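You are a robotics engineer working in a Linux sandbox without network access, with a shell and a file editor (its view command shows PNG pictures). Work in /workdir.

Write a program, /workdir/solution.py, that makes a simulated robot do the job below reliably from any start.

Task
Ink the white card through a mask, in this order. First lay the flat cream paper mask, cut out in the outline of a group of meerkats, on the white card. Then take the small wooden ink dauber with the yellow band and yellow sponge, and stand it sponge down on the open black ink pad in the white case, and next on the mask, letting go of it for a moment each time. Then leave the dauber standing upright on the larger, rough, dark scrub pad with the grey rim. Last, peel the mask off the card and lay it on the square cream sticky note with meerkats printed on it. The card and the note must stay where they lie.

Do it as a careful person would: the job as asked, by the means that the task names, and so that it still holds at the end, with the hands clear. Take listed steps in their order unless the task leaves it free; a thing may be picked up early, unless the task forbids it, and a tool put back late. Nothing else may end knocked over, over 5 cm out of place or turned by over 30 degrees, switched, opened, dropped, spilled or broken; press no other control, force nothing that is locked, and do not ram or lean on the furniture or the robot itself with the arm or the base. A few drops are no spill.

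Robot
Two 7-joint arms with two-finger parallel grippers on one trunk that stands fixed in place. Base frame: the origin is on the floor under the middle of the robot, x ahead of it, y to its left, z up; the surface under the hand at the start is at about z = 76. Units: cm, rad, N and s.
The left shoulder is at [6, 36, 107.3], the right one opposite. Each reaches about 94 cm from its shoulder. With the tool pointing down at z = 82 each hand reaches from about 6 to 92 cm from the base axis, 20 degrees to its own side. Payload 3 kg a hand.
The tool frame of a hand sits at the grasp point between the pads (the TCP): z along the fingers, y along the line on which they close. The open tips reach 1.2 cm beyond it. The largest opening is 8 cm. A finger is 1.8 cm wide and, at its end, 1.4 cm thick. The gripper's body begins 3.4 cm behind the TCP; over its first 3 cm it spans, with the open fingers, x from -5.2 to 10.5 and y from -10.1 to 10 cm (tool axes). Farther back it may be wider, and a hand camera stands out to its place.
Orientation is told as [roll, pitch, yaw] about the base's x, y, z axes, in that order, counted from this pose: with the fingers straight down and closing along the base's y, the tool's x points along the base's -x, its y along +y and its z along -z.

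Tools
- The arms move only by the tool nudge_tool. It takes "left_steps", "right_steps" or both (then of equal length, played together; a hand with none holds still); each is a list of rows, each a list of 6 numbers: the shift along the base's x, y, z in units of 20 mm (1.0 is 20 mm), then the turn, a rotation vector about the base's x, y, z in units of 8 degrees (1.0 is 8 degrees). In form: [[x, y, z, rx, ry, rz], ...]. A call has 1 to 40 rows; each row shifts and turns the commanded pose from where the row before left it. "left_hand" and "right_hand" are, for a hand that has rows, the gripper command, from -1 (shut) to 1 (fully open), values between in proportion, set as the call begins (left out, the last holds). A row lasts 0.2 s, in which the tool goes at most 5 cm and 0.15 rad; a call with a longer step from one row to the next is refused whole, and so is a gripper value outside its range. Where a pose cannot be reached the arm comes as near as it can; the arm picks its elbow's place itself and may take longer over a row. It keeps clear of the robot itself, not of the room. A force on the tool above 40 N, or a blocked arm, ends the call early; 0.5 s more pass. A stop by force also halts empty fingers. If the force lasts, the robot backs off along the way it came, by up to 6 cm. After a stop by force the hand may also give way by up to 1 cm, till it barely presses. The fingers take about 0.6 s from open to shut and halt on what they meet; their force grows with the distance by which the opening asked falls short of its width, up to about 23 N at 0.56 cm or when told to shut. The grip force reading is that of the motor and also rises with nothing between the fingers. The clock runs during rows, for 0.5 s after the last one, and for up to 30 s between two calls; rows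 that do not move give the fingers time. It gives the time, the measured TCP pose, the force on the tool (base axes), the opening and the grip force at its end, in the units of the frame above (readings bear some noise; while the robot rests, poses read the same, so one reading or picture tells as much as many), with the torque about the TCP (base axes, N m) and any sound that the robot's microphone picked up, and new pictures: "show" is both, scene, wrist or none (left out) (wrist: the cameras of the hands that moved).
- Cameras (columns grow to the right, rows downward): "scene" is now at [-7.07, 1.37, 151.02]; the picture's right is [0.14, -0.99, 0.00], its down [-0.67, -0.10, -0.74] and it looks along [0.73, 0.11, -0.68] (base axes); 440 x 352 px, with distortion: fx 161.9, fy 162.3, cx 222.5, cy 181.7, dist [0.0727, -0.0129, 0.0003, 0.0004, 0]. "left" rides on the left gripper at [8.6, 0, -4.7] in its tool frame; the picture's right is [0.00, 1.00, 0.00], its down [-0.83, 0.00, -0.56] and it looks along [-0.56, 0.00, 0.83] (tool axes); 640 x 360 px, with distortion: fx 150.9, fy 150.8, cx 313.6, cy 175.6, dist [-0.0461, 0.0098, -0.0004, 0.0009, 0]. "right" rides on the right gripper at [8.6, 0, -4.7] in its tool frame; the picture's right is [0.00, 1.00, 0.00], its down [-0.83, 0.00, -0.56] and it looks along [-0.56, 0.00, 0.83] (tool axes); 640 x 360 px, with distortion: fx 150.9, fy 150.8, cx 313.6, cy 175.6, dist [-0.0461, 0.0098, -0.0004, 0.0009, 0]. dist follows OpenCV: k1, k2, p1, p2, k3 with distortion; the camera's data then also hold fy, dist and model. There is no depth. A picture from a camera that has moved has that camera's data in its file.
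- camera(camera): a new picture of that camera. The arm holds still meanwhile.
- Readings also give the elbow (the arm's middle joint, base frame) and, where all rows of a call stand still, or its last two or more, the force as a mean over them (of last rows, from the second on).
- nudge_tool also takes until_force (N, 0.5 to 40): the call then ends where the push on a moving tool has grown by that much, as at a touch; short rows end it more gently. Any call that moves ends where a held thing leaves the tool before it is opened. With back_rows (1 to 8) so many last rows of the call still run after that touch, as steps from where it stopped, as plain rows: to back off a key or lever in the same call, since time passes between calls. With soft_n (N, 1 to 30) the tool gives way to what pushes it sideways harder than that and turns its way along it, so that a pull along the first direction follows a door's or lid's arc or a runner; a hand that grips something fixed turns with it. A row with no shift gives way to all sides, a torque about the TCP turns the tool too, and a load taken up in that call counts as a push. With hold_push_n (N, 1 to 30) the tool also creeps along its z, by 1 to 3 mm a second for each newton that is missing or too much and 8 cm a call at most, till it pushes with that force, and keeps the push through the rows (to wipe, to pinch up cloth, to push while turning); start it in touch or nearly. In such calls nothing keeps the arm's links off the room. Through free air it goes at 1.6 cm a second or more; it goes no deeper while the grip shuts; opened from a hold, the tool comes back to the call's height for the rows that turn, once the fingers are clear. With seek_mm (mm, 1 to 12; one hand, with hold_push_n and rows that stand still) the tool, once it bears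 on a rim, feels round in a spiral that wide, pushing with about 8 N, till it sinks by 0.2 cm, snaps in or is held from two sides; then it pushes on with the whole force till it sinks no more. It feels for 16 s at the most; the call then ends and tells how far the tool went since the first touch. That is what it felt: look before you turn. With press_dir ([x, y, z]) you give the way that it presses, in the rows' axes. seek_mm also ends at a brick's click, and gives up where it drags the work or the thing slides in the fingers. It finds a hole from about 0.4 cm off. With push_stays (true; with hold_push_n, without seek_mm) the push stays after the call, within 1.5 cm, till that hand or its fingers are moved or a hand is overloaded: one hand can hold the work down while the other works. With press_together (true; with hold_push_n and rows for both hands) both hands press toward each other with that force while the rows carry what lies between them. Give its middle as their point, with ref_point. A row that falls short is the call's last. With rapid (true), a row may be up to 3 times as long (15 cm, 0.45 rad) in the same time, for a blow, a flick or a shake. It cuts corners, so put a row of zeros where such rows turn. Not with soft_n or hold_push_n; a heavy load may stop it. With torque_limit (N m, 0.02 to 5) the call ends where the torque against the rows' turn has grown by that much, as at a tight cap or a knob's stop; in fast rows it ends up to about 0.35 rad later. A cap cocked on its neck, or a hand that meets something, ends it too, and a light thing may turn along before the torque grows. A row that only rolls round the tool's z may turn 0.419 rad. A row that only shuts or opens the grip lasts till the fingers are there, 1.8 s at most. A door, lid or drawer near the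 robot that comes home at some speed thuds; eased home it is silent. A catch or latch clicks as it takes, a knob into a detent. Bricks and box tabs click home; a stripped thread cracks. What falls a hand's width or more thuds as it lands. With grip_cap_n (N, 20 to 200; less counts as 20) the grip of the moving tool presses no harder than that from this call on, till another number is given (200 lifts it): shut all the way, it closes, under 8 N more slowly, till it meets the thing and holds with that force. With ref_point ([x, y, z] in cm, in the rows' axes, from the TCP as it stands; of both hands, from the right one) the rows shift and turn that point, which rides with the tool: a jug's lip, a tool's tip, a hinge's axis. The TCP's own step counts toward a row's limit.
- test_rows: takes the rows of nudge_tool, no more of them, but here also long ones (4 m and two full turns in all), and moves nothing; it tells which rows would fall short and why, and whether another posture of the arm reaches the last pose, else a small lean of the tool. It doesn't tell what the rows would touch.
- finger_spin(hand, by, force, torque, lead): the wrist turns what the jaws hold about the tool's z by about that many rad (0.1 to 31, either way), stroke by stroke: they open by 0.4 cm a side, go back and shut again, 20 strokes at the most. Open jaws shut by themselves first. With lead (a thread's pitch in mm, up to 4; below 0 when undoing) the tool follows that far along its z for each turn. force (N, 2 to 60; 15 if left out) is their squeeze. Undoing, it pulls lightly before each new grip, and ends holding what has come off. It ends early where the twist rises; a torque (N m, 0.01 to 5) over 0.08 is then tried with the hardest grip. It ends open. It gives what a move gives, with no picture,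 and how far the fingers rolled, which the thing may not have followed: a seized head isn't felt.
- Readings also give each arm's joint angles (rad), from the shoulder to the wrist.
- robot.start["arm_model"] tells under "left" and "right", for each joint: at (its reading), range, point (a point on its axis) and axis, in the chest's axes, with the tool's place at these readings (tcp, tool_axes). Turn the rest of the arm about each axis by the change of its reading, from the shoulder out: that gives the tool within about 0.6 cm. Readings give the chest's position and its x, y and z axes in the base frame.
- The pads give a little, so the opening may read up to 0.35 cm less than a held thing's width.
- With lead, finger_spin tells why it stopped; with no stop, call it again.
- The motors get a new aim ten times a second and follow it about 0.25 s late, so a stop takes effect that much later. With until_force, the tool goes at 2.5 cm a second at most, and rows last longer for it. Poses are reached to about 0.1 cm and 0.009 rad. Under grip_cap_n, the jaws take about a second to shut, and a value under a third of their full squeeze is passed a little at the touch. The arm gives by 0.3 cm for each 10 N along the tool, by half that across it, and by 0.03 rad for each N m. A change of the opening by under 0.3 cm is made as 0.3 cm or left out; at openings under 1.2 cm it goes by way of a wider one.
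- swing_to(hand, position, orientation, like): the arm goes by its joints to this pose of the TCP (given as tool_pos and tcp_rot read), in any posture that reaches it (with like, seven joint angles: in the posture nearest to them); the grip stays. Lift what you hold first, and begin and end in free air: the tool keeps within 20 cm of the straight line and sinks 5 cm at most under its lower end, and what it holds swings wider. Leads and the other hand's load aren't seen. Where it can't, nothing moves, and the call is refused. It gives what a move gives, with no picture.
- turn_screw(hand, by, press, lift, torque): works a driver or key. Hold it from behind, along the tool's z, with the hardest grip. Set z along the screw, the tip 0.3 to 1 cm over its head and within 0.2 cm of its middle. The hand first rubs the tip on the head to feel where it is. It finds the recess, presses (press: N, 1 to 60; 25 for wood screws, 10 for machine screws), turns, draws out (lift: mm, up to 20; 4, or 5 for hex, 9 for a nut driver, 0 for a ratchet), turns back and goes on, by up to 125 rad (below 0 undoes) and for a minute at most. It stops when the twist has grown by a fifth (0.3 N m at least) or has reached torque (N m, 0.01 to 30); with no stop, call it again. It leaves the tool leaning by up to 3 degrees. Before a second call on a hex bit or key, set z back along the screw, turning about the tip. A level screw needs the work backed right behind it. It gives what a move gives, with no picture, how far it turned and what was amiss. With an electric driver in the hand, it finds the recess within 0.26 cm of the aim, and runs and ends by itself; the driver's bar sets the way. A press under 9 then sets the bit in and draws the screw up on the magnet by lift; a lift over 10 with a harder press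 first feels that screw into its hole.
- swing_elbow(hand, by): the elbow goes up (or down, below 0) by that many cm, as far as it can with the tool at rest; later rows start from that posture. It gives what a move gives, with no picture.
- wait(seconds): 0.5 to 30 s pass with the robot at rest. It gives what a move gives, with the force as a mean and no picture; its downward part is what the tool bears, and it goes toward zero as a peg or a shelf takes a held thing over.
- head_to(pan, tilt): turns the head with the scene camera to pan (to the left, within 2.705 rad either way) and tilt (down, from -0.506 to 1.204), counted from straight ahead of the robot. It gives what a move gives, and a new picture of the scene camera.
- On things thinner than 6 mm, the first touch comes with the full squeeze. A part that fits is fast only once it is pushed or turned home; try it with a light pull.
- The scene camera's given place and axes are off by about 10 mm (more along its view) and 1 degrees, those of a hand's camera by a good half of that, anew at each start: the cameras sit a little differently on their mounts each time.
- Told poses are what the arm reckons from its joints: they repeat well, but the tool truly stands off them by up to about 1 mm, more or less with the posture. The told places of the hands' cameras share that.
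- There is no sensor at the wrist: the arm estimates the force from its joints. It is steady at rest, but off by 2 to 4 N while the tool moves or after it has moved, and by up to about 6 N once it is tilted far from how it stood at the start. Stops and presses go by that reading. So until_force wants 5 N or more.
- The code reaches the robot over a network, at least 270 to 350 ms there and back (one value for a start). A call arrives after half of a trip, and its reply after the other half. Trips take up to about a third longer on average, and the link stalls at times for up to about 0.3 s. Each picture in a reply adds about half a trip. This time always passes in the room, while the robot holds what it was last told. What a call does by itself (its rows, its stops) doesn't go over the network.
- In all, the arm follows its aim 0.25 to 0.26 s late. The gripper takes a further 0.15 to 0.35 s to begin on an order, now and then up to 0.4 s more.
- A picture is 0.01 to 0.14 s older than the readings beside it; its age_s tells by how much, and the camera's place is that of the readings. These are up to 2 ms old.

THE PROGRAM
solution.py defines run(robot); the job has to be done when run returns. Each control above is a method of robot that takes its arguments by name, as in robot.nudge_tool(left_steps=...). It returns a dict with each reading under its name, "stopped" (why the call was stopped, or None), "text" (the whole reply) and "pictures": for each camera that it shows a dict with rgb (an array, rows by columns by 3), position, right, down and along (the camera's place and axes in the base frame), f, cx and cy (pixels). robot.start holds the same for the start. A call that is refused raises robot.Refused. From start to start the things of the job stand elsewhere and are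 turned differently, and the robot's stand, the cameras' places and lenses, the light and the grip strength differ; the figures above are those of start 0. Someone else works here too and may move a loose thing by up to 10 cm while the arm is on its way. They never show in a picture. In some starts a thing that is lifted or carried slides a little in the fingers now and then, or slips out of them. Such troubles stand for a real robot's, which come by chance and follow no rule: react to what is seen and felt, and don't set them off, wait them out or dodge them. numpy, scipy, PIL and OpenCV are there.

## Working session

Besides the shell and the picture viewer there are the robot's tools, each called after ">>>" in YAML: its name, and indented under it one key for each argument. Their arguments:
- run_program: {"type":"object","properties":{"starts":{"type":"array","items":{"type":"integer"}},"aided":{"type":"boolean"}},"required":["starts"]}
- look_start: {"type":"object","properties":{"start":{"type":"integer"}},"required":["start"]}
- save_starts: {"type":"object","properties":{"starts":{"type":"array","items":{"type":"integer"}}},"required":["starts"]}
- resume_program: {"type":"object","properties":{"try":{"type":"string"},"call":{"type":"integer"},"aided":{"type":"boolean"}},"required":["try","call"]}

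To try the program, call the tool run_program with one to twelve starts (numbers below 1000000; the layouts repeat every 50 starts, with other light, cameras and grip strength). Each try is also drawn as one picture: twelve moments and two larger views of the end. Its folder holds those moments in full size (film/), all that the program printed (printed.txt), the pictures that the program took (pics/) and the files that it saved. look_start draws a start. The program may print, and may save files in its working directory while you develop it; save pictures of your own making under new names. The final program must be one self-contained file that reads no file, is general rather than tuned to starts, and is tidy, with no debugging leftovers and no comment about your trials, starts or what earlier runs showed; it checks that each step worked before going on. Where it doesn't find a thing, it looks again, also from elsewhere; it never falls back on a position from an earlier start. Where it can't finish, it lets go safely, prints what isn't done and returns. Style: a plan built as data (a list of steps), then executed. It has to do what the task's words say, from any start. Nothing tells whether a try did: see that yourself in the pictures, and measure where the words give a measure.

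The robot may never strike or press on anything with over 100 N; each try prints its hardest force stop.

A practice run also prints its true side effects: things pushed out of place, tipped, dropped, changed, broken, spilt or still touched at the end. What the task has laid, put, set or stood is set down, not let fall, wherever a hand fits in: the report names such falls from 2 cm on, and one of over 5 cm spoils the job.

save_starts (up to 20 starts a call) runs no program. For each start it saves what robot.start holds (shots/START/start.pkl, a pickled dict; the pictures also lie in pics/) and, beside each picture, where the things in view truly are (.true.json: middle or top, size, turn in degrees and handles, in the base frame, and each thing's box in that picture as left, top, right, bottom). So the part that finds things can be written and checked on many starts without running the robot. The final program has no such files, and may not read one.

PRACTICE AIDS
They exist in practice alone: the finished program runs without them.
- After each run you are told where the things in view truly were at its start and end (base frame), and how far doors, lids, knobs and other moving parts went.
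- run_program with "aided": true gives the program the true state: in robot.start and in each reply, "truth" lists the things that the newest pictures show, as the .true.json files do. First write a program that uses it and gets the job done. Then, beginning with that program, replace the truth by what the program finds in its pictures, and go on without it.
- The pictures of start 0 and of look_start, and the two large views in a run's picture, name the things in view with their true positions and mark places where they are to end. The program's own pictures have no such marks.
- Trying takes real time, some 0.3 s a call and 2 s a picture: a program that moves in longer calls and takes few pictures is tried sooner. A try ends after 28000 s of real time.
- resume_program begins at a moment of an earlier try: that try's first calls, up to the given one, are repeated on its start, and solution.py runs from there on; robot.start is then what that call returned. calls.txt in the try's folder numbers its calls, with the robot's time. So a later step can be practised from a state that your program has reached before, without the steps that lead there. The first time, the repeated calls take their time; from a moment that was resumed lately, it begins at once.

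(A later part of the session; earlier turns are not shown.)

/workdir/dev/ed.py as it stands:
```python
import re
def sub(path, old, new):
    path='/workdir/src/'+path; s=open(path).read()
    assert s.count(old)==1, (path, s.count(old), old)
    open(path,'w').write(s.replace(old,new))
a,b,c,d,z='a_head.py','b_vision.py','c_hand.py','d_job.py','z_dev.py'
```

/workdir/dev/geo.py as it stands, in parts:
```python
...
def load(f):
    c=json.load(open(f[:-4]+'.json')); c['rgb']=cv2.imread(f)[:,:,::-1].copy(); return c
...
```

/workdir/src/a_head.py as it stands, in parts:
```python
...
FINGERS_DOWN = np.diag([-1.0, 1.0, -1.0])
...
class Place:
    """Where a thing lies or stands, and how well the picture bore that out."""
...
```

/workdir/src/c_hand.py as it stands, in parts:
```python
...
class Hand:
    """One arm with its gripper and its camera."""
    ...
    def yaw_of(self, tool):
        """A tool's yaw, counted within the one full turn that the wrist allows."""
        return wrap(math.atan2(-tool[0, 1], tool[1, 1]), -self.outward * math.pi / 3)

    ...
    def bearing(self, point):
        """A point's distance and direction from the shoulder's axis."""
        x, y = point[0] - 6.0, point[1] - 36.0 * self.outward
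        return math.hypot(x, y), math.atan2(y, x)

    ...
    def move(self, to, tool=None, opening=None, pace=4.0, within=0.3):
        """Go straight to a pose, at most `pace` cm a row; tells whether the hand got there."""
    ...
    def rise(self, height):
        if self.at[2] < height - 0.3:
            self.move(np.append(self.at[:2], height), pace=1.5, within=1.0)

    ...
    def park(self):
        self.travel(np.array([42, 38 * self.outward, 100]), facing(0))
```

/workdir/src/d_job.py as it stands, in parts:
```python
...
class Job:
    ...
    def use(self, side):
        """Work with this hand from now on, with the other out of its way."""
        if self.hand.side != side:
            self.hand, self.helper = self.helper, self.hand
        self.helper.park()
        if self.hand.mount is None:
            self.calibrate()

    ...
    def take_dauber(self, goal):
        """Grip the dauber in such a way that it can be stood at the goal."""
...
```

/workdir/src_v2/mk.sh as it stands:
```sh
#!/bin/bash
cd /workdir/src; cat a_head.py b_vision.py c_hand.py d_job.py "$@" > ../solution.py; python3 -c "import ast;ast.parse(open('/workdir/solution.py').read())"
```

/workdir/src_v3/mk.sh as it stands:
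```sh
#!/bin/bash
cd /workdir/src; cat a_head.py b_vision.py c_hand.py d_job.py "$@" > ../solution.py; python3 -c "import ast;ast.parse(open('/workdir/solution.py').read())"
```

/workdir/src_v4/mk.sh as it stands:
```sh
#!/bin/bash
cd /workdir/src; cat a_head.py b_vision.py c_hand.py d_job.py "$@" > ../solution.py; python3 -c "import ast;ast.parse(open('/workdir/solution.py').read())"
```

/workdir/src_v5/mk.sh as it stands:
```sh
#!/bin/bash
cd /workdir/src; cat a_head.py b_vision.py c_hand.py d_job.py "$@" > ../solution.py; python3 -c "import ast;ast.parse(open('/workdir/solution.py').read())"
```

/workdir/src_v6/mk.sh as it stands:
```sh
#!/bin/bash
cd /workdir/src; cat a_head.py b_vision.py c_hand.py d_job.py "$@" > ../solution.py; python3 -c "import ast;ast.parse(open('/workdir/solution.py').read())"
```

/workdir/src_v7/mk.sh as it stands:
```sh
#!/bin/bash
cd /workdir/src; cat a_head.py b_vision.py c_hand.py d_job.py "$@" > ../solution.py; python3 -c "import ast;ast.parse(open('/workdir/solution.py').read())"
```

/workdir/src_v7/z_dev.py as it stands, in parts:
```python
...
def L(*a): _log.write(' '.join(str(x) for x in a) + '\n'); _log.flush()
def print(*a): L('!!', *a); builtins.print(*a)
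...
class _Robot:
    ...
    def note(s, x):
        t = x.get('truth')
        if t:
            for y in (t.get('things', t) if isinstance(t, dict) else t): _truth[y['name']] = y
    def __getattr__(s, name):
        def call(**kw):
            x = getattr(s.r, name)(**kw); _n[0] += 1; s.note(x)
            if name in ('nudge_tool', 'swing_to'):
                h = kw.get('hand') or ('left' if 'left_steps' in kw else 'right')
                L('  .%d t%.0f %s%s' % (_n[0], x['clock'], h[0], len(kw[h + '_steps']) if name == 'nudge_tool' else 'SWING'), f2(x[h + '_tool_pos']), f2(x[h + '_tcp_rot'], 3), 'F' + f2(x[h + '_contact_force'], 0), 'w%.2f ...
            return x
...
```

```bash
cd /workdir; sed -n '436,444p' runs/084_start108/calls.txt | cut -c1-150; wc -l runs/084_start108/calls.txt; grep -c . runs/084_start108/log.txt; tail -3 runs/084_start108/log.txt | cut -c1-170; grep -h -i swing runs/084_start108/calls.txt | cut -c1-260 | head -5
```

```text
436 860.9 s nudge_tool
437 862.9 s nudge_tool
438 865.0 s nudge_tool
439 866.3 s nudge_tool
440 869.9 s nudge_tool
441 870.9 s nudge_tool
442 872.9 s nudge_tool
443 874.3 s nudge_tool
444 875.3 s nudge_tool
631 runs/084_start108/calls.txt
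358
  .305 t1083 l9 [37.98,23.21,86.67] [-0.504,0.091,0.649] F[-0,-2,1] w1.68 g31 q[-2.8,-0.2,2.7,2.8,-1.5,-0.5,2.1] e[19,36,137]  
  .306 t1084 l6 [38.02,23.21,86.67] [-0.504,0.091,0.649] F[0,-2,1] w1.68 g31 q[-2.8,-0.2,2.7,2.8,-1.5,-0.5,2.1] e[19,36,137]  
  .307 t1085 l6 [38.02,23.21,86.67] [-0.504,0.091,0.649] F[0,-2,1] w1.68 g31 q[-2.8,-0.2,2.7,2.8,-1.5,-0.5,2.1] e[19,36,137]  
296 571.1 s swing_to
301 583.9 s swing_to
321 624.2 s swing_to
359 699.3 s swing_to
384 751.5 s swing_to
```

```bash
cd /workdir; cat > /tmp/pr.py <<'EOF'

def run(robot):
    h = Hand(robot, 'left')
    print(h.at, h.reply['left_joint angles'])
    def sw(pos, rot, like):
        kw = dict(hand='left', position=list(map(float, pos)), orientation=list(map(float, rot)))
        if like is not None: kw['like'] = like
        try:
            h.reply = robot.swing_to(**kw); print('OK', np.round(pos), rot, h.reply['left_joint angles'], h.reply['left_gripper_width']); return True
        except robot.Refused as e: print('REF', np.round(pos), str(e)[:330]); return False
    sh = -h.bearing(h.at)[1]; wr = sh + h.yaw_of(h.tool)
    like = [sh, 0, 0, 2.4, 0, 0.8, wr]
    for dz in (0, 4, 8, 14):
        h.rise(87.2 + dz)
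        if sw(h.at, h.reply['left_tcp_rot'], like): break
EOF
cd src; ./mk.sh /tmp/pr.py
```

```text
(no output)
```

>>> resume_program:
  try: "084_start108"
  call: 439
  aided: true

```text
start 108: the program ran to its end; ended at 867 s after 1 calls; force stops 0; side effects: yellow dauber tipped; yellow dauber was dropped, not set down; yellow ink dauber was let fall 6 cm into its place; picture: runs/085_start108/film.png
truly, at the start (base frame, cm): flat meerkat mask middle [41.4, 0.0, 76.0], its own corners [[40.0, 3.4, 76.0], [40.0, -3.4, 76.0], [43.9, -1.2, 76.0], [44.1, -0.1, 76.0]], 100% lying open; white stamped card middle [55.9, 5.5, 76.3], its own corners [[50.8, 11.9, 76.3], [50.8, -0.8, 76.3], [61.0, -0.8, 76.3], [61.0, 11.9, 76.3]], 100% lying open; yellow ink dauber middle [31.1, -10.2, 78.5], turned -77.0 degrees; black ink pad middle [69.3, -16.2, 77.7], turned -84.0 degrees; stamp scrub pad middle [39.8, 38.3, 76.7], turned 17.0 degrees; stamped sticky note middle [53.8, -9.3, 76.5], its own corners [[50.0, -5.5, 76.3], [50.0, -13.1, 76.3], [57.6, -13.1, 76.8], [57.5, -5.5, 76.8]], 100% lying open; ink pad lid middle [69.3, -16.2, 76.7], turned -84.0 degrees; lid of the red ink pad middle [64.7, -45.0, 77.7], turned to -0.0 degrees (shut 0.0, open 170.0); red ink pad middle [65.0, -45.0, 76.7], turned -90.0 degrees; meerkat stamp middle [69.1, 9.4, 78.3], turned -87.0 degrees; cream card middle [51.5, -46.0, 76.0], its own corners [[47.5, -41.0, 76.0], [48.1, -51.4, 76.0], [55.5, -51.1, 76.0], [54.9, -40.6, 76.0]], 100% lying open; blue cap middle [71.0, 43.0, 77.6], turned -90.0 degrees; blue ink cube middle [71.0, 43.0, 76.8], turned -90.0 degrees; large acrylic block middle [69.8, 8.9, 77.1], turned -86.0 degrees; grid paper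 pad middle [61.7, -2.1, 76.1], turned -90.0 degrees; wooden sun stamp middle [82.5, -42.0, 77.2], turned -86.0 degrees
truly, at the end (base frame, cm): flat meerkat mask middle [55.2, 4.0, 76.4], its own corners [[53.7, 7.4, 76.4], [53.9, 0.6, 76.4], [57.1, 2.8, 77.0], [57.1, 3.9, 77.1]], 100% lying open; white stamped card middle [56.0, 5.5, 76.3], its own corners [[50.9, 11.9, 76.3], [51.0, -0.8, 76.3], [61.2, -0.8, 76.3], [61.1, 11.9, 76.3]], 100% lying open; yellow ink dauber middle [39.1, 27.2, 77.0], turned -174.0 degrees; black ink pad middle [69.3, -16.1, 77.7], turned -84.0 degrees; stamp scrub pad middle [39.8, 38.3, 76.7], turned 17.0 degrees; stamped sticky note middle [53.8, -9.3, 76.5], its own corners [[50.0, -5.5, 76.3], [50.1, -13.1, 76.3], [57.6, -13.1, 76.8], [57.5, -5.5, 76.8]], 100% lying open; cream card middle [51.5, -46.0, 76.0], its own corners [[47.5, -41.0, 76.0], [48.1, -51.4, 76.0], [55.5, -51.1, 76.0], [54.9, -40.6, 76.0]], 100% lying open; lid of the red ink pad middle [64.7, -45.0, 77.7], turned to -0.0 degrees (shut 0.0, open 170.0); red ink pad middle [65.0, -45.0, 76.7], turned -90.0 degrees; blue card middle [51.0, -60.0, 76.0], its own corners [[47.7, -54.5, 76.0], [46.9, -65.0, 76.0], [54.3, -65.5, 76.0], [55.0, -55.0, 76.0]], 100% lying open; meerkat stamp middle [69.2, 9.4, 78.3], turned -87.0 degrees; grid paper pad middle [61.7, -2.1, 76.1], turned -90.0 degrees; large acrylic block middle [69.9, 8.9, 77.1], turned -86.0 degrees; lid of the blue ink pad middle [64.7, -60.0, 77.7], turned to -0.0 degrees (shut 0.0, open 170.0); blue ink pad middle [65.0, -60.0, 76.7], turned -90.0 degrees; blue cap middle [71.0, 43.0, 77.6], turned -90.0 degrees
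truly, parts that move: lid of the red ink pad turns from 0 (shut) to 170 (open) degrees: -0 at the start, -0 to -0 on the way, -0 at the end; lid of the blue ink pad turns from 0 (shut) to 170 (open) degrees: -0 at the start, -0 to -0 on the way, -0 at the end
[37.84 22.69 88.63] [0.859, -0.257, -0.693, 2.944, -1.349, 0.208, 1.407]
OK [38. 23. 89.] [0.009, -0.345, -0.056] [-0.012, -0.234, 0.258, 3.019, -0.867, 0.016, 1.063] 0.0
```

```bash
cd /workdir; cat > dev/tw.py <<'EOF'
import re,glob,sys
for f in sorted(glob.glob('/workdir/runs/0[6-9]*/log.txt')+glob.glob('/workdir/runs/1*/log.txt')):
    rows=[]
    for l in open(f):
        m=re.match(r'  \.(\d+) t\d+ ([lr])(\w+) \[(.*?)\] \[(.*?)\].* w([\d.]+) .*q\[(.*?)\]',l)
        if m: rows.append((int(m[1]),m[2],m[3],[float(x) for x in m[4].split(',')],[float(x) for x in m[5].split(',')],float(m[6]),[float(x) for x in m[7].split(',')]))
    sw=sum(r[2]=='SWING' for r in rows)
    ref=[r for r,n in zip(rows,rows[1:]) if abs(r[6][2])>0.75 and min(abs(r[3][2]-87.2),abs(r[3][2]-91.2))<0.12 and n[2]!='SWING' and r[2]!='SWING' and r[2]!='1']
    big=sum(abs(r[6][2])>1.6 for r in rows)
    if sw or ref: print(f.split('/')[3],'swings',sw,'refused?',len(ref),'big',big, [(r[0],r[3],r[6]) for r in ref[:1]])
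EOF
python3 dev/tw.py | cut -c1-200
```

```text
061_start130 swings 1 refused? 0 big 0 []
065_start53 swings 4 refused? 2 big 0 [(213, [34.88, 39.23, 87.25], [0.6, -0.5, -0.9, 3.0, -0.7, 0.5, -1.2])]
065_start61 swings 3 refused? 3 big 9 [(126, [22.72, -2.86, 91.24], [-0.4, -1.1, 1.5, 2.5, 1.0, 1.4, 2.1])]
069_start63 swings 3 refused? 0 big 0 []
069_start64 swings 5 refused? 0 big 0 []
069_start66 swings 6 refused? 4 big 7 [(203, [40.67, 12.69, 87.2], [2.2, 0.4, -1.4, 2.6, 0.2, 0.6, 1.8])]
069_start69 swings 4 refused? 2 big 0 [(229, [33.93, 28.2, 87.24], [1.1, -0.5, -1.1, 3.0, -0.9, 0.6, -0.7])]
069_start70 swings 3 refused? 1 big 0 [(150, [74.65, -22.52, 87.15], [0.9, 0.9, -0.9, 1.5, 0.8, 1.1, -0.2])]
070_start74 swings 10 refused? 6 big 23 [(127, [42.39, 18.84, 91.22], [2.1, 1.0, -1.6, 2.5, 0.8, 1.2, 1.9])]
070_start75 swings 4 refused? 0 big 0 []
071_start64 swings 5 refused? 2 big 0 [(84, [55.84, 32.56, 87.2], [-1.1, 0.5, 1.2, 2.3, -0.8, 0.7, -3.5])]
072_start64 swings 8 refused? 1 big 0 [(358, [69.91, -12.2, 87.1], [1.0, 0.8, -0.8, 1.6, 0.7, 1.0, -0.0])]
073_start65 swings 2 refused? 1 big 0 [(220, [67.35, -12.19, 87.19], [1.1, 0.8, -0.8, 1.8, 0.2, 0.8, 1.4])]
073_start76 swings 9 refused? 4 big 6 [(24, [34.97, -32.26, 87.22], [0.7, -0.4, -0.8, 3.0, -0.7, 0.5, -1.0])]
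073_start78 swings 1 refused? 0 big 5 []
073_start80 swings 3 refused? 2 big 0 [(22, [33.61, -26.17, 87.22], [1.2, -0.5, -1.1, 3.0, -0.9, 0.6, -0.6])]
073_start81 swings 3 refused? 1 big 2 [(229, [36.43, 18.98, 87.17], [-1.0, 0.7, 1.6, 2.6, 2.1, -0.5, -3.1])]
076_start103 swings 6 refused? 2 big 0 [(213, [34.84, 39.23, 87.17], [0.7, -0.5, -1.1, 3.0, -0.9, 0.6, -1.1])]
076_start83 swings 6 refused? 2 big 0 [(227, [30.52, 20.46, 87.22], [-0.1, -0.4, 0.9, 3.0, 0.7, 0.5, -1.5])]
076_start84 swings 22 refused? 0 big 0 []
076_start88 swings 13 refused? 0 big 0 []
081_start107 swings 8 refused? 2 big 0 [(232, [34.8, 31.66, 87.24], [0.8, -0.5, -0.9, 3.0, -0.8, 0.5, -0.9])]
081_start108 swings 16 refused? 3 big 3 [(299, [42.27, 28.77, 87.2], [2.2, 0.2, -1.9, 2.8, 0.5, 0.5, -0.5])]
081_start109 swings 2 refused? 0 big 0 []
081_start84 swings 7 refused? 0 big 0 []
084_start108 swings 4 refused? 1 big 197 [(115, [37.87, 22.8, 87.19], [-1.2, -0.4, 1.4, 2.8, -1.8, -0.3, 2.0])]
```

```bash
cd /workdir; cat > /tmp/pr.py <<'EOF'

def run(robot):
    h = Hand(robot, 'left'); r = Hand(robot, 'right'); r.park()
    def sw(tag, pos, rot, like):
        kw = dict(hand='left', position=list(map(float, pos)), orientation=list(map(float, rot)))
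        if like is not None: kw['like'] = list(map(float, like))
        try:
            h.reply = robot.swing_to(**kw); print(tag, 'OK', np.round(h.at), np.round(h.reply['left_joint angles'], 1), h.reply['stopped']); return True
        except robot.Refused as e: print(tag, 'REF', np.round(pos), str(e)[:200]); return False
    cases = [([37.87, 22.8, 87.19], [0.005, -0.346, -0.056], [-1.2, -0.4, 1.4, 2.8, -1.8, -0.3, 2.0]),
             ([40.88, 35.4, 87.02], [0, 0, -1.571], [-2.6, -0.3, 2.6, 2.3, -2.9, -0.6, 1.3]),
             ([34.88, 39.23, 87.25], [0, 0, -1.571], [0.6, -0.5, -0.9, 3.0, -0.7, 0.5, -1.2])]
    for pos, rot, q in cases:
        h.park()
        if not sw('in', np.add(pos, [0, 0, 14]), rot, q): continue
        h.move(np.array(pos))
        print('at', np.round(h.at), np.round(h.reply['left_joint angles'], 1))
        sh = -h.bearing(h.at)[1]; wr = sh + h.yaw_of(h.tool)
        for dz in (0, 4, 8, 14, 20):
            h.rise(87.2 + dz)
            if sw('out', h.at, h.reply['left_tcp_rot'], [sh, 0, 0, 2.4, 0, 0.8, wr]): break
EOF
cd src; ./mk.sh /tmp/pr.py
```

```text
(no output)
```

>>> run_program:
  starts: [108]
  aided: true

```text
start 108: the program ran to its end; ended at 40 s after 15 calls; force stops 0; side effects: none; picture: runs/086_start108/film.png
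truly, at the start (base frame, cm): flat meerkat mask middle [41.4, 0.0, 76.0], its own corners [[40.0, 3.4, 76.0], [40.0, -3.4, 76.0], [43.9, -1.2, 76.0], [44.1, -0.1, 76.0]], 100% lying open; white stamped card middle [55.9, 5.5, 76.3], its own corners [[50.8, 11.9, 76.3], [50.8, -0.8, 76.3], [61.0, -0.8, 76.3], [61.0, 11.9, 76.3]], 100% lying open; yellow ink dauber middle [31.1, -10.2, 78.5], turned -77.0 degrees; black ink pad middle [69.3, -16.2, 77.7], turned -84.0 degrees; stamp scrub pad middle [39.8, 38.3, 76.7], turned 17.0 degrees; stamped sticky note middle [53.8, -9.3, 76.5], its own corners [[50.0, -5.5, 76.3], [50.0, -13.1, 76.3], [57.6, -13.1, 76.8], [57.5, -5.5, 76.8]], 100% lying open; ink pad lid middle [69.3, -16.2, 76.7], turned -84.0 degrees; lid of the red ink pad middle [64.7, -45.0, 77.7], turned to -0.0 degrees (shut 0.0, open 170.0); red ink pad middle [65.0, -45.0, 76.7], turned -90.0 degrees; meerkat stamp middle [69.1, 9.4, 78.3], turned -87.0 degrees; cream card middle [51.5, -46.0, 76.0], its own corners [[47.5, -41.0, 76.0], [48.1, -51.4, 76.0], [55.5, -51.1, 76.0], [54.9, -40.6, 76.0]], 100% lying open; blue cap middle [71.0, 43.0, 77.6], turned -90.0 degrees; blue ink cube middle [71.0, 43.0, 76.8], turned -90.0 degrees; large acrylic block middle [69.8, 8.9, 77.1], turned -86.0 degrees; grid paper pad middle [61.7, -2.1, 76.1], turned -90.0 degrees; wooden sun stamp middle [82.5, -42.0, 77.2], turned -86.0 degrees
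truly, at the end (base frame, cm): flat meerkat mask middle [41.4, 0.0, 76.0], its own corners [[40.0, 3.4, 76.0], [40.0, -3.4, 76.0], [43.9, -1.2, 76.0], [44.1, -0.1, 76.0]], 100% lying open; white stamped card middle [55.9, 5.5, 76.3], its own corners [[50.8, 11.9, 76.3], [50.8, -0.8, 76.3], [61.0, -0.8, 76.3], [61.0, 11.9, 76.3]], 100% lying open; yellow ink dauber middle [31.1, -10.2, 78.5], turned -77.0 degrees; black ink pad middle [69.3, -16.2, 77.7], turned -84.0 degrees; stamp scrub pad middle [33.4, 40.3, 76.7], turned 17.0 degrees; stamped sticky note middle [53.8, -9.3, 76.5], its own corners [[50.0, -5.5, 76.3], [50.0, -13.1, 76.3], [57.6, -13.1, 76.8], [57.5, -5.5, 76.8]], 100% lying open; cream card middle [51.5, -46.0, 76.0], its own corners [[47.5, -41.0, 76.0], [48.1, -51.4, 76.0], [55.5, -51.1, 76.0], [54.9, -40.6, 76.0]], 100% lying open; disc magnet middle [51.3, 63.6, 77.4], turned -90.0 degrees; disc magnet middle [54.0, 63.6, 77.4], turned -90.0 degrees; lid of the red ink pad middle [64.7, -45.0, 77.7], turned to -0.0 degrees (shut 0.0, open 170.0); red ink pad middle [65.0, -45.0, 76.7], turned -90.0 degrees; blue card middle [51.0, -60.0, 76.0], its own corners [[47.7, -54.5, 76.0], [46.9, -65.0, 76.0], [54.3, -65.5, 76.0], [55.0, -55.0, 76.0]], 100% lying open; red cap middle [69.0, 50.0, 77.6], turned -90.0 degrees; red ink cube middle [69.0, 50.0, 76.8], turned -90.0 degrees; blue cap middle [71.0, 43.0, 77.6], turned -90.0 degrees; blue ink cube middle [71.0, 43.0, 76.8], turned -90.0 degrees
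truly, parts that move: lid of the red ink pad turns from 0 (shut) to 170 (open) degrees: -0 at the start, -0 to -0 on the way, -0 at the end; lid of the blue ink pad turns from 0 (shut) to 170 (open) degrees: -0 at the start, -0 to -0 on the way, -0 at the end
in OK [ 38.  23. 101.] [ 0.4 -0.7  0.   3.  -0.2  0.6  0.5] None
at [38. 23. 87.] [ 0.3 -0.1 -0.1  2.9 -1.4  0.1  1.5]
out OK [38. 23. 87.] [-0.3 -0.2  0.9  3.   0.6 -0.1  0. ] None
in OK [ 41.  35. 101.] [-2.   1.1  2.1  2.7 -0.9  1.4 -0.8] None
at [41. 36. 87.] [-1.8  1.   1.6  2.8 -1.3  1.1 -0.7]
out OK [41. 35. 87.] [ 0.4 -0.2 -0.5  2.9 -0.2  0.4 -1.4] None
in OK [ 35.  39. 101.] [ 0.3 -0.8 -0.4  2.9 -0.3  1.1 -1.4] None
at [35. 39. 87.] [ 0.5 -0.4 -0.8  3.  -0.7  0.5 -1.2]
out OK [35. 39. 87.] [ 0.5 -0.4 -0.8  3.  -0.7  0.5 -1.2] None
```

```bash
cd /workdir; cat > /tmp/e.py <<'EOF'
exec(open('/workdir/dev/ed.py').read())
sub(z, '''            x = getattr(s.r, name)(**kw); _n[0] += 1; s.note(x)
''', '''            try: x = getattr(s.r, name)(**kw)
            except s.Refused as e: L('!! REFUSED', name, str(e)[:300]); raise
            _n[0] += 1; s.note(x)
''')
EOF
python3 /tmp/e.py; cat > /tmp/pr.py <<'EOF'

def run(robot):
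    h = Hand(robot, 'left'); r = Hand(robot, 'right'); r.park()
    def sw(tag, pos, rot, like):
        kw = dict(hand='left', position=list(map(float, pos)), orientation=list(map(float, rot)))
        if like is not None: kw['like'] = list(map(float, like))
        try:
            h.reply = robot.swing_to(**kw); print(tag, 'OK', np.round(h.at), np.round(h.reply['left_joint angles'], 1), h.reply['stopped']); return True
        except robot.Refused as e: print(tag, 'REF', np.round(pos), str(e)[:250]); return False
    def go(pos, rot, pace=4):
        h.move(np.array(pos), Rotation.from_euler('xyz', rot).as_matrix() @ FINGERS_DOWN, pace=pace, within=1)
        print('  at', np.round(h.at), np.round(h.reply['left_joint angles'], 1))
    h.park()
    sw('in', [43.03, 22.87, 92], [0, 0, -1.57], [0.7, 0.0, -0.4, 2.7, 0.1, 0.4, -1.3])
    go([39.8, 22.75, 84.5], [0, 0, -1.57])
    go([38.33, 22.49, 84.2], [0, -0.35, -0.052])
    go([37.88, 22.79, 80.3], [0, -0.35, -0.052], 1.5)
    go([37.88, 22.79, 77.7], [0, -0.35, -0.052], 0.15)
    go([37.88, 22.79, 84.2], [0, -0.35, -0.052], 1.5)
    go([37.88, 22.79, 87.2], [0, -0.35, -0.052], 1.5)
    go([40.95, 35.4, 85.0], [0, 0, -1.57], 2.5)
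    sh = -h.bearing(h.at)[1]; wr = sh + h.yaw_of(h.tool)
    for dz in (0, 4, 8, 14, 20):
        h.rise(87.2 + dz)
        if sw('out', h.at, h.reply['left_tcp_rot'], [sh, 0, 0, 2.4, 0, 0.8, wr]): break
EOF
cd src; ./mk.sh /tmp/pr.py
```

```text
(no output)
```

>>> run_program:
  starts: [108]
  aided: true

```text
start 108: the program ran to its end; ended at 33 s after 12 calls; force stops 0; side effects: none; picture: runs/087_start108/film.png
truly, at the start (base frame, cm): flat meerkat mask middle [41.4, 0.0, 76.0], its own corners [[40.0, 3.4, 76.0], [40.0, -3.4, 76.0], [43.9, -1.2, 76.0], [44.1, -0.1, 76.0]], 100% lying open; white stamped card middle [55.9, 5.5, 76.3], its own corners [[50.8, 11.9, 76.3], [50.8, -0.8, 76.3], [61.0, -0.8, 76.3], [61.0, 11.9, 76.3]], 100% lying open; yellow ink dauber middle [31.1, -10.2, 78.5], turned -77.0 degrees; black ink pad middle [69.3, -16.2, 77.7], turned -84.0 degrees; stamp scrub pad middle [39.8, 38.3, 76.7], turned 17.0 degrees; stamped sticky note middle [53.8, -9.3, 76.5], its own corners [[50.0, -5.5, 76.3], [50.0, -13.1, 76.3], [57.6, -13.1, 76.8], [57.5, -5.5, 76.8]], 100% lying open; ink pad lid middle [69.3, -16.2, 76.7], turned -84.0 degrees; lid of the red ink pad middle [64.7, -45.0, 77.7], turned to -0.0 degrees (shut 0.0, open 170.0); red ink pad middle [65.0, -45.0, 76.7], turned -90.0 degrees; meerkat stamp middle [69.1, 9.4, 78.3], turned -87.0 degrees; cream card middle [51.5, -46.0, 76.0], its own corners [[47.5, -41.0, 76.0], [48.1, -51.4, 76.0], [55.5, -51.1, 76.0], [54.9, -40.6, 76.0]], 100% lying open; blue cap middle [71.0, 43.0, 77.6], turned -90.0 degrees; blue ink cube middle [71.0, 43.0, 76.8], turned -90.0 degrees; large acrylic block middle [69.8, 8.9, 77.1], turned -86.0 degrees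; grid paper pad middle [61.7, -2.1, 76.1], turned -90.0 degrees; wooden sun stamp middle [82.5, -42.0, 77.2], turned -86.0 degrees
truly, at the end (base frame, cm): flat meerkat mask middle [41.4, 0.0, 76.0], its own corners [[40.0, 3.4, 76.0], [40.0, -3.4, 76.0], [43.9, -1.2, 76.0], [44.1, -0.1, 76.0]], 100% lying open; white stamped card middle [55.9, 5.5, 76.3], its own corners [[50.8, 11.9, 76.3], [50.8, -0.8, 76.3], [61.0, -0.8, 76.3], [61.0, 11.9, 76.3]], 100% lying open; yellow ink dauber middle [31.1, -10.2, 78.5], turned -77.0 degrees; black ink pad middle [69.3, -16.2, 77.7], turned -84.0 degrees; stamp scrub pad middle [49.1, 38.6, 76.7], turned 22.0 degrees; stamped sticky note middle [53.8, -9.3, 76.5], its own corners [[50.0, -5.5, 76.3], [50.0, -13.1, 76.3], [57.6, -13.1, 76.8], [57.5, -5.5, 76.8]], 100% lying open; cream card middle [51.5, -46.0, 76.0], its own corners [[47.5, -41.0, 76.0], [48.1, -51.4, 76.0], [55.5, -51.1, 76.0], [54.9, -40.6, 76.0]], 100% lying open; disc magnet middle [51.3, 63.6, 77.4], turned -90.0 degrees; blue cap middle [71.0, 43.0, 77.6], turned -90.0 degrees; lid of the red ink pad middle [64.7, -45.0, 77.7], turned to -0.0 degrees (shut 0.0, open 170.0); disc magnet middle [54.0, 63.6, 77.4], turned -90.0 degrees; blue ink cube middle [71.0, 43.0, 76.8], turned -90.0 degrees; red cap middle [69.0, 50.0, 77.6], turned -90.0 degrees; red ink cube middle [69.0, 50.0, 76.8], turned -90.0 degrees; red ink pad middle [65.0, -45.0, 76.7], turned -90.0 degrees; blue card middle [51.0, -60.0, 76.0], its own corners [[47.7, -54.5, 76.0], [46.9, -65.0, 76.0], [54.3, -65.5, 76.0], [55.0, -55.0, 76.0]], 100% lying open
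truly, parts that move: lid of the red ink pad turns from 0 (shut) to 170 (open) degrees: -0 at the start, -0 to -0 on the way, -0 at the end; lid of the blue ink pad turns from 0 (shut) to 170 (open) degrees: -0 at the start, -0 to -0 on the way, -0 at the end
in OK [43. 23. 92.] [ 0.5 -0.2 -0.2  2.7 -0.1  0.6 -1.2] None
  at [40. 23. 84.] [ 0.5 -0.  -0.2  2.8 -0.   0.3 -1.2]
  at [38. 22. 84.] [ 0.2  0.   0.   2.8 -1.9  0.1  2. ]
  at [38. 23. 80.] [-0.9  0.3  1.   2.8 -2.1  0.3  2.1]
  at [38. 23. 78.] [-1.1  0.7  1.1  2.8 -2.2  0.6  1.9]
  at [38. 23. 84.] [-1.3  0.1  1.4  2.8 -1.8  0.1  1.9]
  at [38. 23. 87.] [-1.2 -0.4  1.4  2.8 -1.7 -0.4  2. ]
  at [41. 35. 85.] [-2.5 -0.4  2.3  2.4 -2.6 -0.6  1. ]
out OK [41. 35. 87.] [ 0.4 -0.2 -0.4  2.9 -0.2  0.4 -1.4] None
```

```bash
cd /workdir; python3 - <<'EOF'
s=open('/tmp/pr.py').read()
s=s.replace("    h.park()\n    sw('in'", "    job = Job(robot); job.hand, job.helper = h, r; job.use('left'); job.take_dauber(Place(np.array([50., 0, 76]))); h.rise(92); h.park()\n    sw('in'")
s=s.replace("[37.88, 22.79, 77.7]","[37.88, 22.79, 79.6]")
s=s.replace("h.reply['stopped']); return True","h.reply['stopped'], h.opening); return True")
open('/tmp/pr.py','w').write(s)
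EOF
cd src; ./mk.sh /tmp/pr.py
```

```text
(no output)
```

>>> run_program:
  starts: [108]
  aided: true

```text
start 108: the program ran to its end; ended at 79 s after 47 calls; force stops 0; side effects: yellow dauber is still touched; picture: runs/088_start108/film.png
truly, at the start (base frame, cm): flat meerkat mask middle [41.4, 0.0, 76.0], its own corners [[40.0, 3.4, 76.0], [40.0, -3.4, 76.0], [43.9, -1.2, 76.0], [44.1, -0.1, 76.0]], 100% lying open; white stamped card middle [55.9, 5.5, 76.3], its own corners [[50.8, 11.9, 76.3], [50.8, -0.8, 76.3], [61.0, -0.8, 76.3], [61.0, 11.9, 76.3]], 100% lying open; yellow ink dauber middle [31.1, -10.2, 78.5], turned -77.0 degrees; black ink pad middle [69.3, -16.2, 77.7], turned -84.0 degrees; stamp scrub pad middle [39.8, 38.3, 76.7], turned 17.0 degrees; stamped sticky note middle [53.8, -9.3, 76.5], its own corners [[50.0, -5.5, 76.3], [50.0, -13.1, 76.3], [57.6, -13.1, 76.8], [57.5, -5.5, 76.8]], 100% lying open; ink pad lid middle [69.3, -16.2, 76.7], turned -84.0 degrees; lid of the red ink pad middle [64.7, -45.0, 77.7], turned to -0.0 degrees (shut 0.0, open 170.0); red ink pad middle [65.0, -45.0, 76.7], turned -90.0 degrees; meerkat stamp middle [69.1, 9.4, 78.3], turned -87.0 degrees; cream card middle [51.5, -46.0, 76.0], its own corners [[47.5, -41.0, 76.0], [48.1, -51.4, 76.0], [55.5, -51.1, 76.0], [54.9, -40.6, 76.0]], 100% lying open; blue cap middle [71.0, 43.0, 77.6], turned -90.0 degrees; blue ink cube middle [71.0, 43.0, 76.8], turned -90.0 degrees; large acrylic block middle [69.8, 8.9, 77.1], turned -86.0 degrees; grid paper pad middle [61.7, -2.1, 76.1], turned -90.0 degrees; wooden sun stamp middle [82.5, -42.0, 77.2], turned -86.0 degrees
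truly, at the end (base frame, cm): flat meerkat mask middle [41.4, 0.0, 76.0], its own corners [[40.0, 3.4, 76.0], [40.0, -3.4, 76.0], [43.9, -1.2, 76.0], [44.1, -0.1, 76.0]], 100% lying open; white stamped card middle [55.9, 5.5, 76.3], its own corners [[50.8, 11.9, 76.3], [50.8, -0.8, 76.3], [61.0, -0.8, 76.3], [61.0, 11.9, 76.3]], 100% lying open; yellow ink dauber middle [40.6, 35.4, 91.0], turned -81.0 degrees; black ink pad middle [69.3, -16.2, 77.7], turned -84.0 degrees; stamp scrub pad middle [39.8, 38.3, 76.7], turned 17.0 degrees; stamped sticky note middle [53.8, -9.3, 76.5], its own corners [[50.0, -5.5, 76.3], [50.0, -13.1, 76.3], [57.6, -13.1, 76.8], [57.5, -5.5, 76.8]], 100% lying open; cream card middle [51.5, -46.0, 76.0], its own corners [[47.5, -41.0, 76.0], [48.1, -51.4, 76.0], [55.5, -51.1, 76.0], [54.9, -40.6, 76.0]], 100% lying open; lid of the red ink pad middle [64.7, -45.0, 77.7], turned to -0.0 degrees (shut 0.0, open 170.0); red ink pad middle [65.0, -45.0, 76.7], turned -90.0 degrees; blue card middle [51.0, -60.0, 76.0], its own corners [[47.7, -54.5, 76.0], [46.9, -65.0, 76.0], [54.3, -65.5, 76.0], [55.0, -55.0, 76.0]], 100% lying open; blue cap middle [71.0, 43.0, 77.6], turned -90.0 degrees; blue ink cube middle [71.0, 43.0, 76.8], turned -90.0 degrees; red cap middle [69.0, 50.0, 77.6], turned -90.0 degrees; red ink cube middle [69.0, 50.0, 76.8], turned -90.0 degrees; lid of the blue ink pad middle [64.7, -60.0, 77.7], turned to -0.0 degrees (shut 0.0, open 170.0); blue ink pad middle [65.0, -60.0, 76.7], turned -90.0 degrees
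truly, parts that move: lid of the red ink pad turns from 0 (shut) to 170 (open) degrees: -0 at the start, -0 to -0 on the way, -0 at the end; lid of the blue ink pad turns from 0 (shut) to 170 (open) degrees: -0 at the start, -0 to -0 on the way, -0 at the end
in OK [43. 23. 92.] [ 0.5 -0.2 -0.2  2.7 -0.1  0.6 -1.2] None 1.26
  at [40. 23. 84.] [ 0.5 -0.  -0.2  2.8 -0.   0.3 -1.2]
  at [38. 23. 84.] [ 0.1  0.   0.1  2.8 -1.9  0.   2. ]
  at [38. 23. 80.] [-0.9  0.3  1.   2.8 -2.1  0.3  2.1]
  at [38. 23. 80.] [-1.   0.5  1.1  2.8 -2.1  0.4  2. ]
  at [38. 23. 84.] [-1.3  0.1  1.4  2.8 -1.8  0.2  1.9]
  at [38. 23. 87.] [-1.2 -0.4  1.4  2.8 -1.8 -0.3  2.1]
  at [41. 35. 85.] [-2.5 -0.4  2.4  2.3 -2.6 -0.6  1. ]
out REF [41. 35. 87.] it found no way there; nothing moved
out REF [41. 35. 88.] it found no way there; nothing moved
out REF [41. 35. 89.] it found no way there; nothing moved
out REF [40. 35. 90.] it found no way there; nothing moved
out REF [41. 35. 91.] it found no way there; nothing moved
```

```bash
cd /workdir; tail -22 runs/088_start108/calls.txt | tr '\n' ';'; python3 - <<'EOF'
import pickle,glob
s=pickle.load(open(sorted(glob.glob('/workdir/shots/*/start.pkl'))[0],'rb'))
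print([j['range'] for j in s['arm_model']['left']['joints']] if 'joints' in s['arm_model']['left'] else s['arm_model']['left'])
EOF
cat > /tmp/pr2.py <<'EOF'

def run(robot):
    h = Hand(robot, 'left')
    print('  at', np.round(h.at), np.round(h.reply['left_joint angles'], 1), h.opening)
    def sw(tag, pos, rot, like):
        kw = dict(hand='left', position=list(map(float, pos)), orientation=list(map(float, rot)))
        if like is not None: kw['like'] = list(map(float, like))
        try:
            h.reply = robot.swing_to(**kw); print(tag, 'OK', np.round(h.at), np.round(h.reply['left_joint angles'], 1), h.reply['stopped'], h.opening); return True
        except robot.Refused as e: print(tag, 'REF', np.round(pos), str(e)[:30]); return False
    for d in ((0, 0, 6), (0, 0, 14), (10, 0, 6), (10, 0, 14), (20, 0, 20), (10, -20, 14)):
        p = h.at + d
        sh = -h.bearing(p)[1]; wr = sh + h.yaw_of(h.tool)
        if sw('out', p, h.reply['left_tcp_rot'], [sh, 0, 0, 2.4, 0, 0.8, wr]): return
    if sw('nolike', h.at + (10, 0, 14), h.reply['left_tcp_rot'], None): return
EOF
cd src; ./mk.sh /tmp/pr2.py
```

```text
21 45.2 s nudge_tool;22 47.7 s swing_to;23 49.1 s nudge_tool;24 52.7 s nudge_tool;25 54.8 s nudge_tool;26 56.6 s nudge_tool;27 58.4 s nudge_tool;28 60.0 s nudge_tool;29 63.3 s nudge_tool;30 64.7 s nudge_tool;31 66.0 s nudge_tool;32 67.1 s nudge_tool;33 68.1 s nudge_tool;34 69.5 s nudge_tool;35 70.5 s nudge_tool;36 71.5 s nudge_tool;37 72.9 s nudge_tool;38 74.0 s nudge_tool;39 75.0 s nudge_tool;40 76.4 s nudge_tool;41 77.4 s nudge_tool;42 78.4 s nudge_tool;{'at': [0.36059, 0.12322, 0.09407, 1.86977, -0.01169, 1.1486, 0.45832], 'range': [[-2.86234, 2.86234], [-1.72788, 1.72788], [-2.86234, 2.86234], [0.10472, 3.03687], [-2.86234, 2.86234], [-0.57596, 3.12414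], [-3.64774, 2.07694]], 'point': [[6.0, 36.0, 0.0], [6.0, 36.0, 0.0], [9.63, 34.63, 31.36], [16.99, 31.03, 30.35], [51.47, 14.1, 22.17], [51.47, 14.1, 22.17], [59.36, 10.2, 11.47]], 'axis': [[0.0, 0.0, -1.0], [0.3527, 0.9357, 0.0], [-0.115, 0.0433, -0.9924], [0.4384, 0.8987, -0.0115], [-0.818, 0.4043, 0.4092], [0.4427, 0.8967, -0.0009], [-0.0001, 0.0011, 1.0]], 'slides': [False, False, False, False, False, False, False], 'tcp': [59.36, 10.18, 1.47], 'tool_axes': [[-1.0, 0.0003, -0.0001], [0.0003, 1.0, -0.0011], [0.0001, -0.0011, -1.0]]}
```

>>> resume_program:
  try: "088_start108"
  call: 30
  aided: true

```text
start 108: the program ran to its end; ended at 67 s after 7 calls; force stops 0; side effects: yellow dauber is still touched; picture: runs/089_start108/film.png
truly, at the start (base frame, cm): flat meerkat mask middle [41.4, 0.0, 76.0], its own corners [[40.0, 3.4, 76.0], [40.0, -3.4, 76.0], [43.9, -1.2, 76.0], [44.1, -0.1, 76.0]], 100% lying open; white stamped card middle [55.9, 5.5, 76.3], its own corners [[50.8, 11.9, 76.3], [50.8, -0.8, 76.3], [61.0, -0.8, 76.3], [61.0, 11.9, 76.3]], 100% lying open; yellow ink dauber middle [31.1, -10.2, 78.5], turned -77.0 degrees; black ink pad middle [69.3, -16.2, 77.7], turned -84.0 degrees; stamp scrub pad middle [39.8, 38.3, 76.7], turned 17.0 degrees; stamped sticky note middle [53.8, -9.3, 76.5], its own corners [[50.0, -5.5, 76.3], [50.0, -13.1, 76.3], [57.6, -13.1, 76.8], [57.5, -5.5, 76.8]], 100% lying open; ink pad lid middle [69.3, -16.2, 76.7], turned -84.0 degrees; lid of the red ink pad middle [64.7, -45.0, 77.7], turned to -0.0 degrees (shut 0.0, open 170.0); red ink pad middle [65.0, -45.0, 76.7], turned -90.0 degrees; meerkat stamp middle [69.1, 9.4, 78.3], turned -87.0 degrees; cream card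 middle [51.5, -46.0, 76.0], its own corners [[47.5, -41.0, 76.0], [48.1, -51.4, 76.0], [55.5, -51.1, 76.0], [54.9, -40.6, 76.0]], 100% lying open; blue cap middle [71.0, 43.0, 77.6], turned -90.0 degrees; blue ink cube middle [71.0, 43.0, 76.8], turned -90.0 degrees; large acrylic block middle [69.8, 8.9, 77.1], turned -86.0 degrees; grid paper pad middle [61.7, -2.1, 76.1], turned -90.0 degrees; wooden sun stamp middle [82.5, -42.0, 77.2], turned -86.0 degrees
truly, at the end (base frame, cm): flat meerkat mask middle [41.4, 0.0, 76.0], its own corners [[40.0, 3.4, 76.0], [40.0, -3.4, 76.0], [43.9, -1.2, 76.0], [44.1, -0.1, 76.0]], 100% lying open; white stamped card middle [55.9, 5.5, 76.3], its own corners [[50.8, 11.9, 76.3], [50.8, -0.8, 76.3], [61.0, -0.8, 76.3], [61.0, 11.9, 76.3]], 100% lying open; black ink pad middle [69.3, -16.2, 77.7], turned -84.0 degrees; stamp scrub pad middle [39.8, 38.3, 76.7], turned 17.0 degrees; stamped sticky note middle [53.8, -9.3, 76.5], its own corners [[50.0, -5.5, 76.3], [50.0, -13.1, 76.3], [57.6, -13.1, 76.8], [57.5, -5.5, 76.8]], 100% lying open; cream card middle [51.5, -46.0, 76.0], its own corners [[47.5, -41.0, 76.0], [48.1, -51.4, 76.0], [55.5, -51.1, 76.0], [54.9, -40.6, 76.0]], 100% lying open; disc magnet middle [51.3, 63.6, 77.4], turned -90.0 degrees; blue cap middle [71.0, 43.0, 77.6], turned -90.0 degrees; lid of the red ink pad middle [64.7, -45.0, 77.7], turned to -0.0 degrees (shut 0.0, open 170.0); disc magnet middle [54.0, 63.6, 77.4], turned -90.0 degrees; blue ink cube middle [71.0, 43.0, 76.8], turned -90.0 degrees; red cap middle [69.0, 50.0, 77.6], turned -90.0 degrees; red ink cube middle [69.0, 50.0, 76.8], turned -90.0 degrees; red ink pad middle [65.0, -45.0, 76.7], turned -90.0 degrees; blue card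 middle [51.0, -60.0, 76.0], its own corners [[47.7, -54.5, 76.0], [46.9, -65.0, 76.0], [54.3, -65.5, 76.0], [55.0, -55.0, 76.0]], 100% lying open; lid of the blue ink pad middle [64.7, -60.0, 77.7], turned to -0.0 degrees (shut 0.0, open 170.0)
truly, parts that move: lid of the red ink pad turns from 0 (shut) to 170 (open) degrees: -0 at the start, -0 to -0 on the way, -0 at the end; lid of the blue ink pad turns from 0 (shut) to 170 (open) degrees: -0 at the start, -0 to -0 on the way, -0 at the end
  at [41. 35. 87.] [-2.7 -0.3  2.6  2.3 -2.9 -0.6  1.3] 1.26
out REF [41. 35. 93.] it found no way there; nothing
out REF [ 41.  35. 101.] it found no way there; nothing
out REF [51. 35. 93.] it found no way there; nothing
out REF [ 51.  35. 101.] it found no way there; nothing
out REF [ 61.  35. 107.] it found no way there; nothing
out REF [ 51.  15. 101.] it found no way there; nothing
nolike REF [ 51.  35. 101.] it found no way there; nothing
```

```bash
cd /workdir; cat > dev/q6.py <<'EOF'
import pickle,glob,numpy as np
from scipy.spatial.transform import Rotation as R
from scipy.optimize import least_squares
s=pickle.load(open(sorted(glob.glob('/workdir/shots/*/start.pkl'))[0],'rb'))
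M=s['arm_model']['left']
def fk(q):
    Rm=np.eye(3); t=np.zeros(3)
    for k in range(7):
        a=R.from_rotvec(np.array(M['axis'][k])*(q[k]-M['at'][k])).as_matrix(); p=np.array(M['point'][k])
        t=t+Rm@(p-a@p); Rm=Rm@a
    return Rm@np.array(M['tcp'])+t+[0,0,107.3], Rm@np.array(M['tool_axes']).T
FD=np.diag([-1.,1,-1])
def facing(y,l): return R.from_euler('z',y).as_matrix()@FD@R.from_euler('y',-l).as_matrix()
def ik(p,T):
    def f(x):
        q=[x[0],x[1],0,x[2],x[3],x[4],x[5]]; a,b=fk(q); return np.r_[(a-p)/20,R.from_matrix(b@T.T).as_rotvec()]
    r=least_squares(f,[0,0,2.4,0,0.8,0]); return r.x,r.cost
if __name__=='__main__':
  for lean in (0,0.35):
    for z in (77.5,84.2,87.2):
        print(lean,z,' '.join('r%d:q4 %.2f q6 %.2f'%(r,*ik(np.array([6+r,36,z]),facing(0,lean))[0][[2,4]]) for r in (29,32,35,38,41,44,47)))
EOF
python3 dev/q6.py
```

```text
0 77.5 r29:q4 3.01 q6 -0.05 r32:q4 2.92 q6 0.01 r35:q4 2.84 q6 0.06 r38:q4 2.75 q6 0.11 r41:q4 2.66 q6 0.17 r44:q4 2.56 q6 0.22 r47:q4 2.47 q6 0.27
0 84.2 r29:q4 3.06 q6 0.26 r32:q4 2.97 q6 0.28 r35:q4 2.88 q6 0.30 r38:q4 2.79 q6 0.32 r41:q4 2.69 q6 0.36 r44:q4 2.60 q6 0.39 r47:q4 2.50 q6 0.43
0 87.2 r29:q4 3.07 q6 0.41 r32:q4 2.98 q6 0.40 r35:q4 2.88 q6 0.41 r38:q4 2.79 q6 0.43 r41:q4 2.70 q6 0.45 r44:q4 2.60 q6 0.47 r47:q4 2.50 q6 0.51
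0.35 77.5 r29:q4 3.10 q6 -0.74 r32:q4 3.03 q6 -0.65 r35:q4 2.96 q6 -0.57 r38:q4 2.88 q6 -0.49 r41:q4 2.80 q6 -0.43 r44:q4 2.72 q6 -0.36 r47:q4 2.63 q6 -0.30
0.35 84.2 r29:q4 3.22 q6 -0.38 r32:q4 3.14 q6 -0.34 r35:q4 3.05 q6 -0.30 r38:q4 2.97 q6 -0.26 r41:q4 2.88 q6 -0.21 r44:q4 2.79 q6 -0.17 r47:q4 2.69 q6 -0.13
0.35 87.2 r29:q4 3.26 q6 -0.17 r32:q4 3.17 q6 -0.17 r35:q4 3.08 q6 -0.15 r38:q4 2.99 q6 -0.13 r41:q4 2.89 q6 -0.11 r44:q4 2.80 q6 -0.07 r47:q4 2.71 q6 -0.04
```

```bash
cd /workdir; cat > /tmp/pr2.py <<'EOF'

def run(robot):
    h = Hand(robot, 'left')
    print('  at', np.round(h.at), np.round(h.reply['left_joint angles'], 1), h.opening)
    def sw(tag, pos, rot, like):
        kw = dict(hand='left', position=list(map(float, pos)), orientation=list(map(float, rot)))
        if like is not None: kw['like'] = list(map(float, like))
        try:
            h.reply = robot.swing_to(**kw); print(tag, 'OK', np.round(h.at), np.round(h.reply['left_joint angles'], 1), h.reply['stopped'], h.opening); return True
        except robot.Refused as e: print(tag, 'REF', np.round(pos), str(e)[:30]); return False
    for rot in (h.reply['left_tcp_rot'], [0, 0, h.yaw_of(h.tool)], [0, 0, -1.57]):
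      for d in ((0, 0, 0), (8, -3, 0), (8, -3, 8), (16, -6, 14)):
        p = h.at + d
        sh = -h.bearing(p)[1]; wr = sh + rot[2]
        if sw('out %s' % rot, p, rot, [sh, 0, 0, 2.4, 0, 0.8, wr]): return
EOF
cd src; ./mk.sh /tmp/pr2.py
```

```text
(no output)
```

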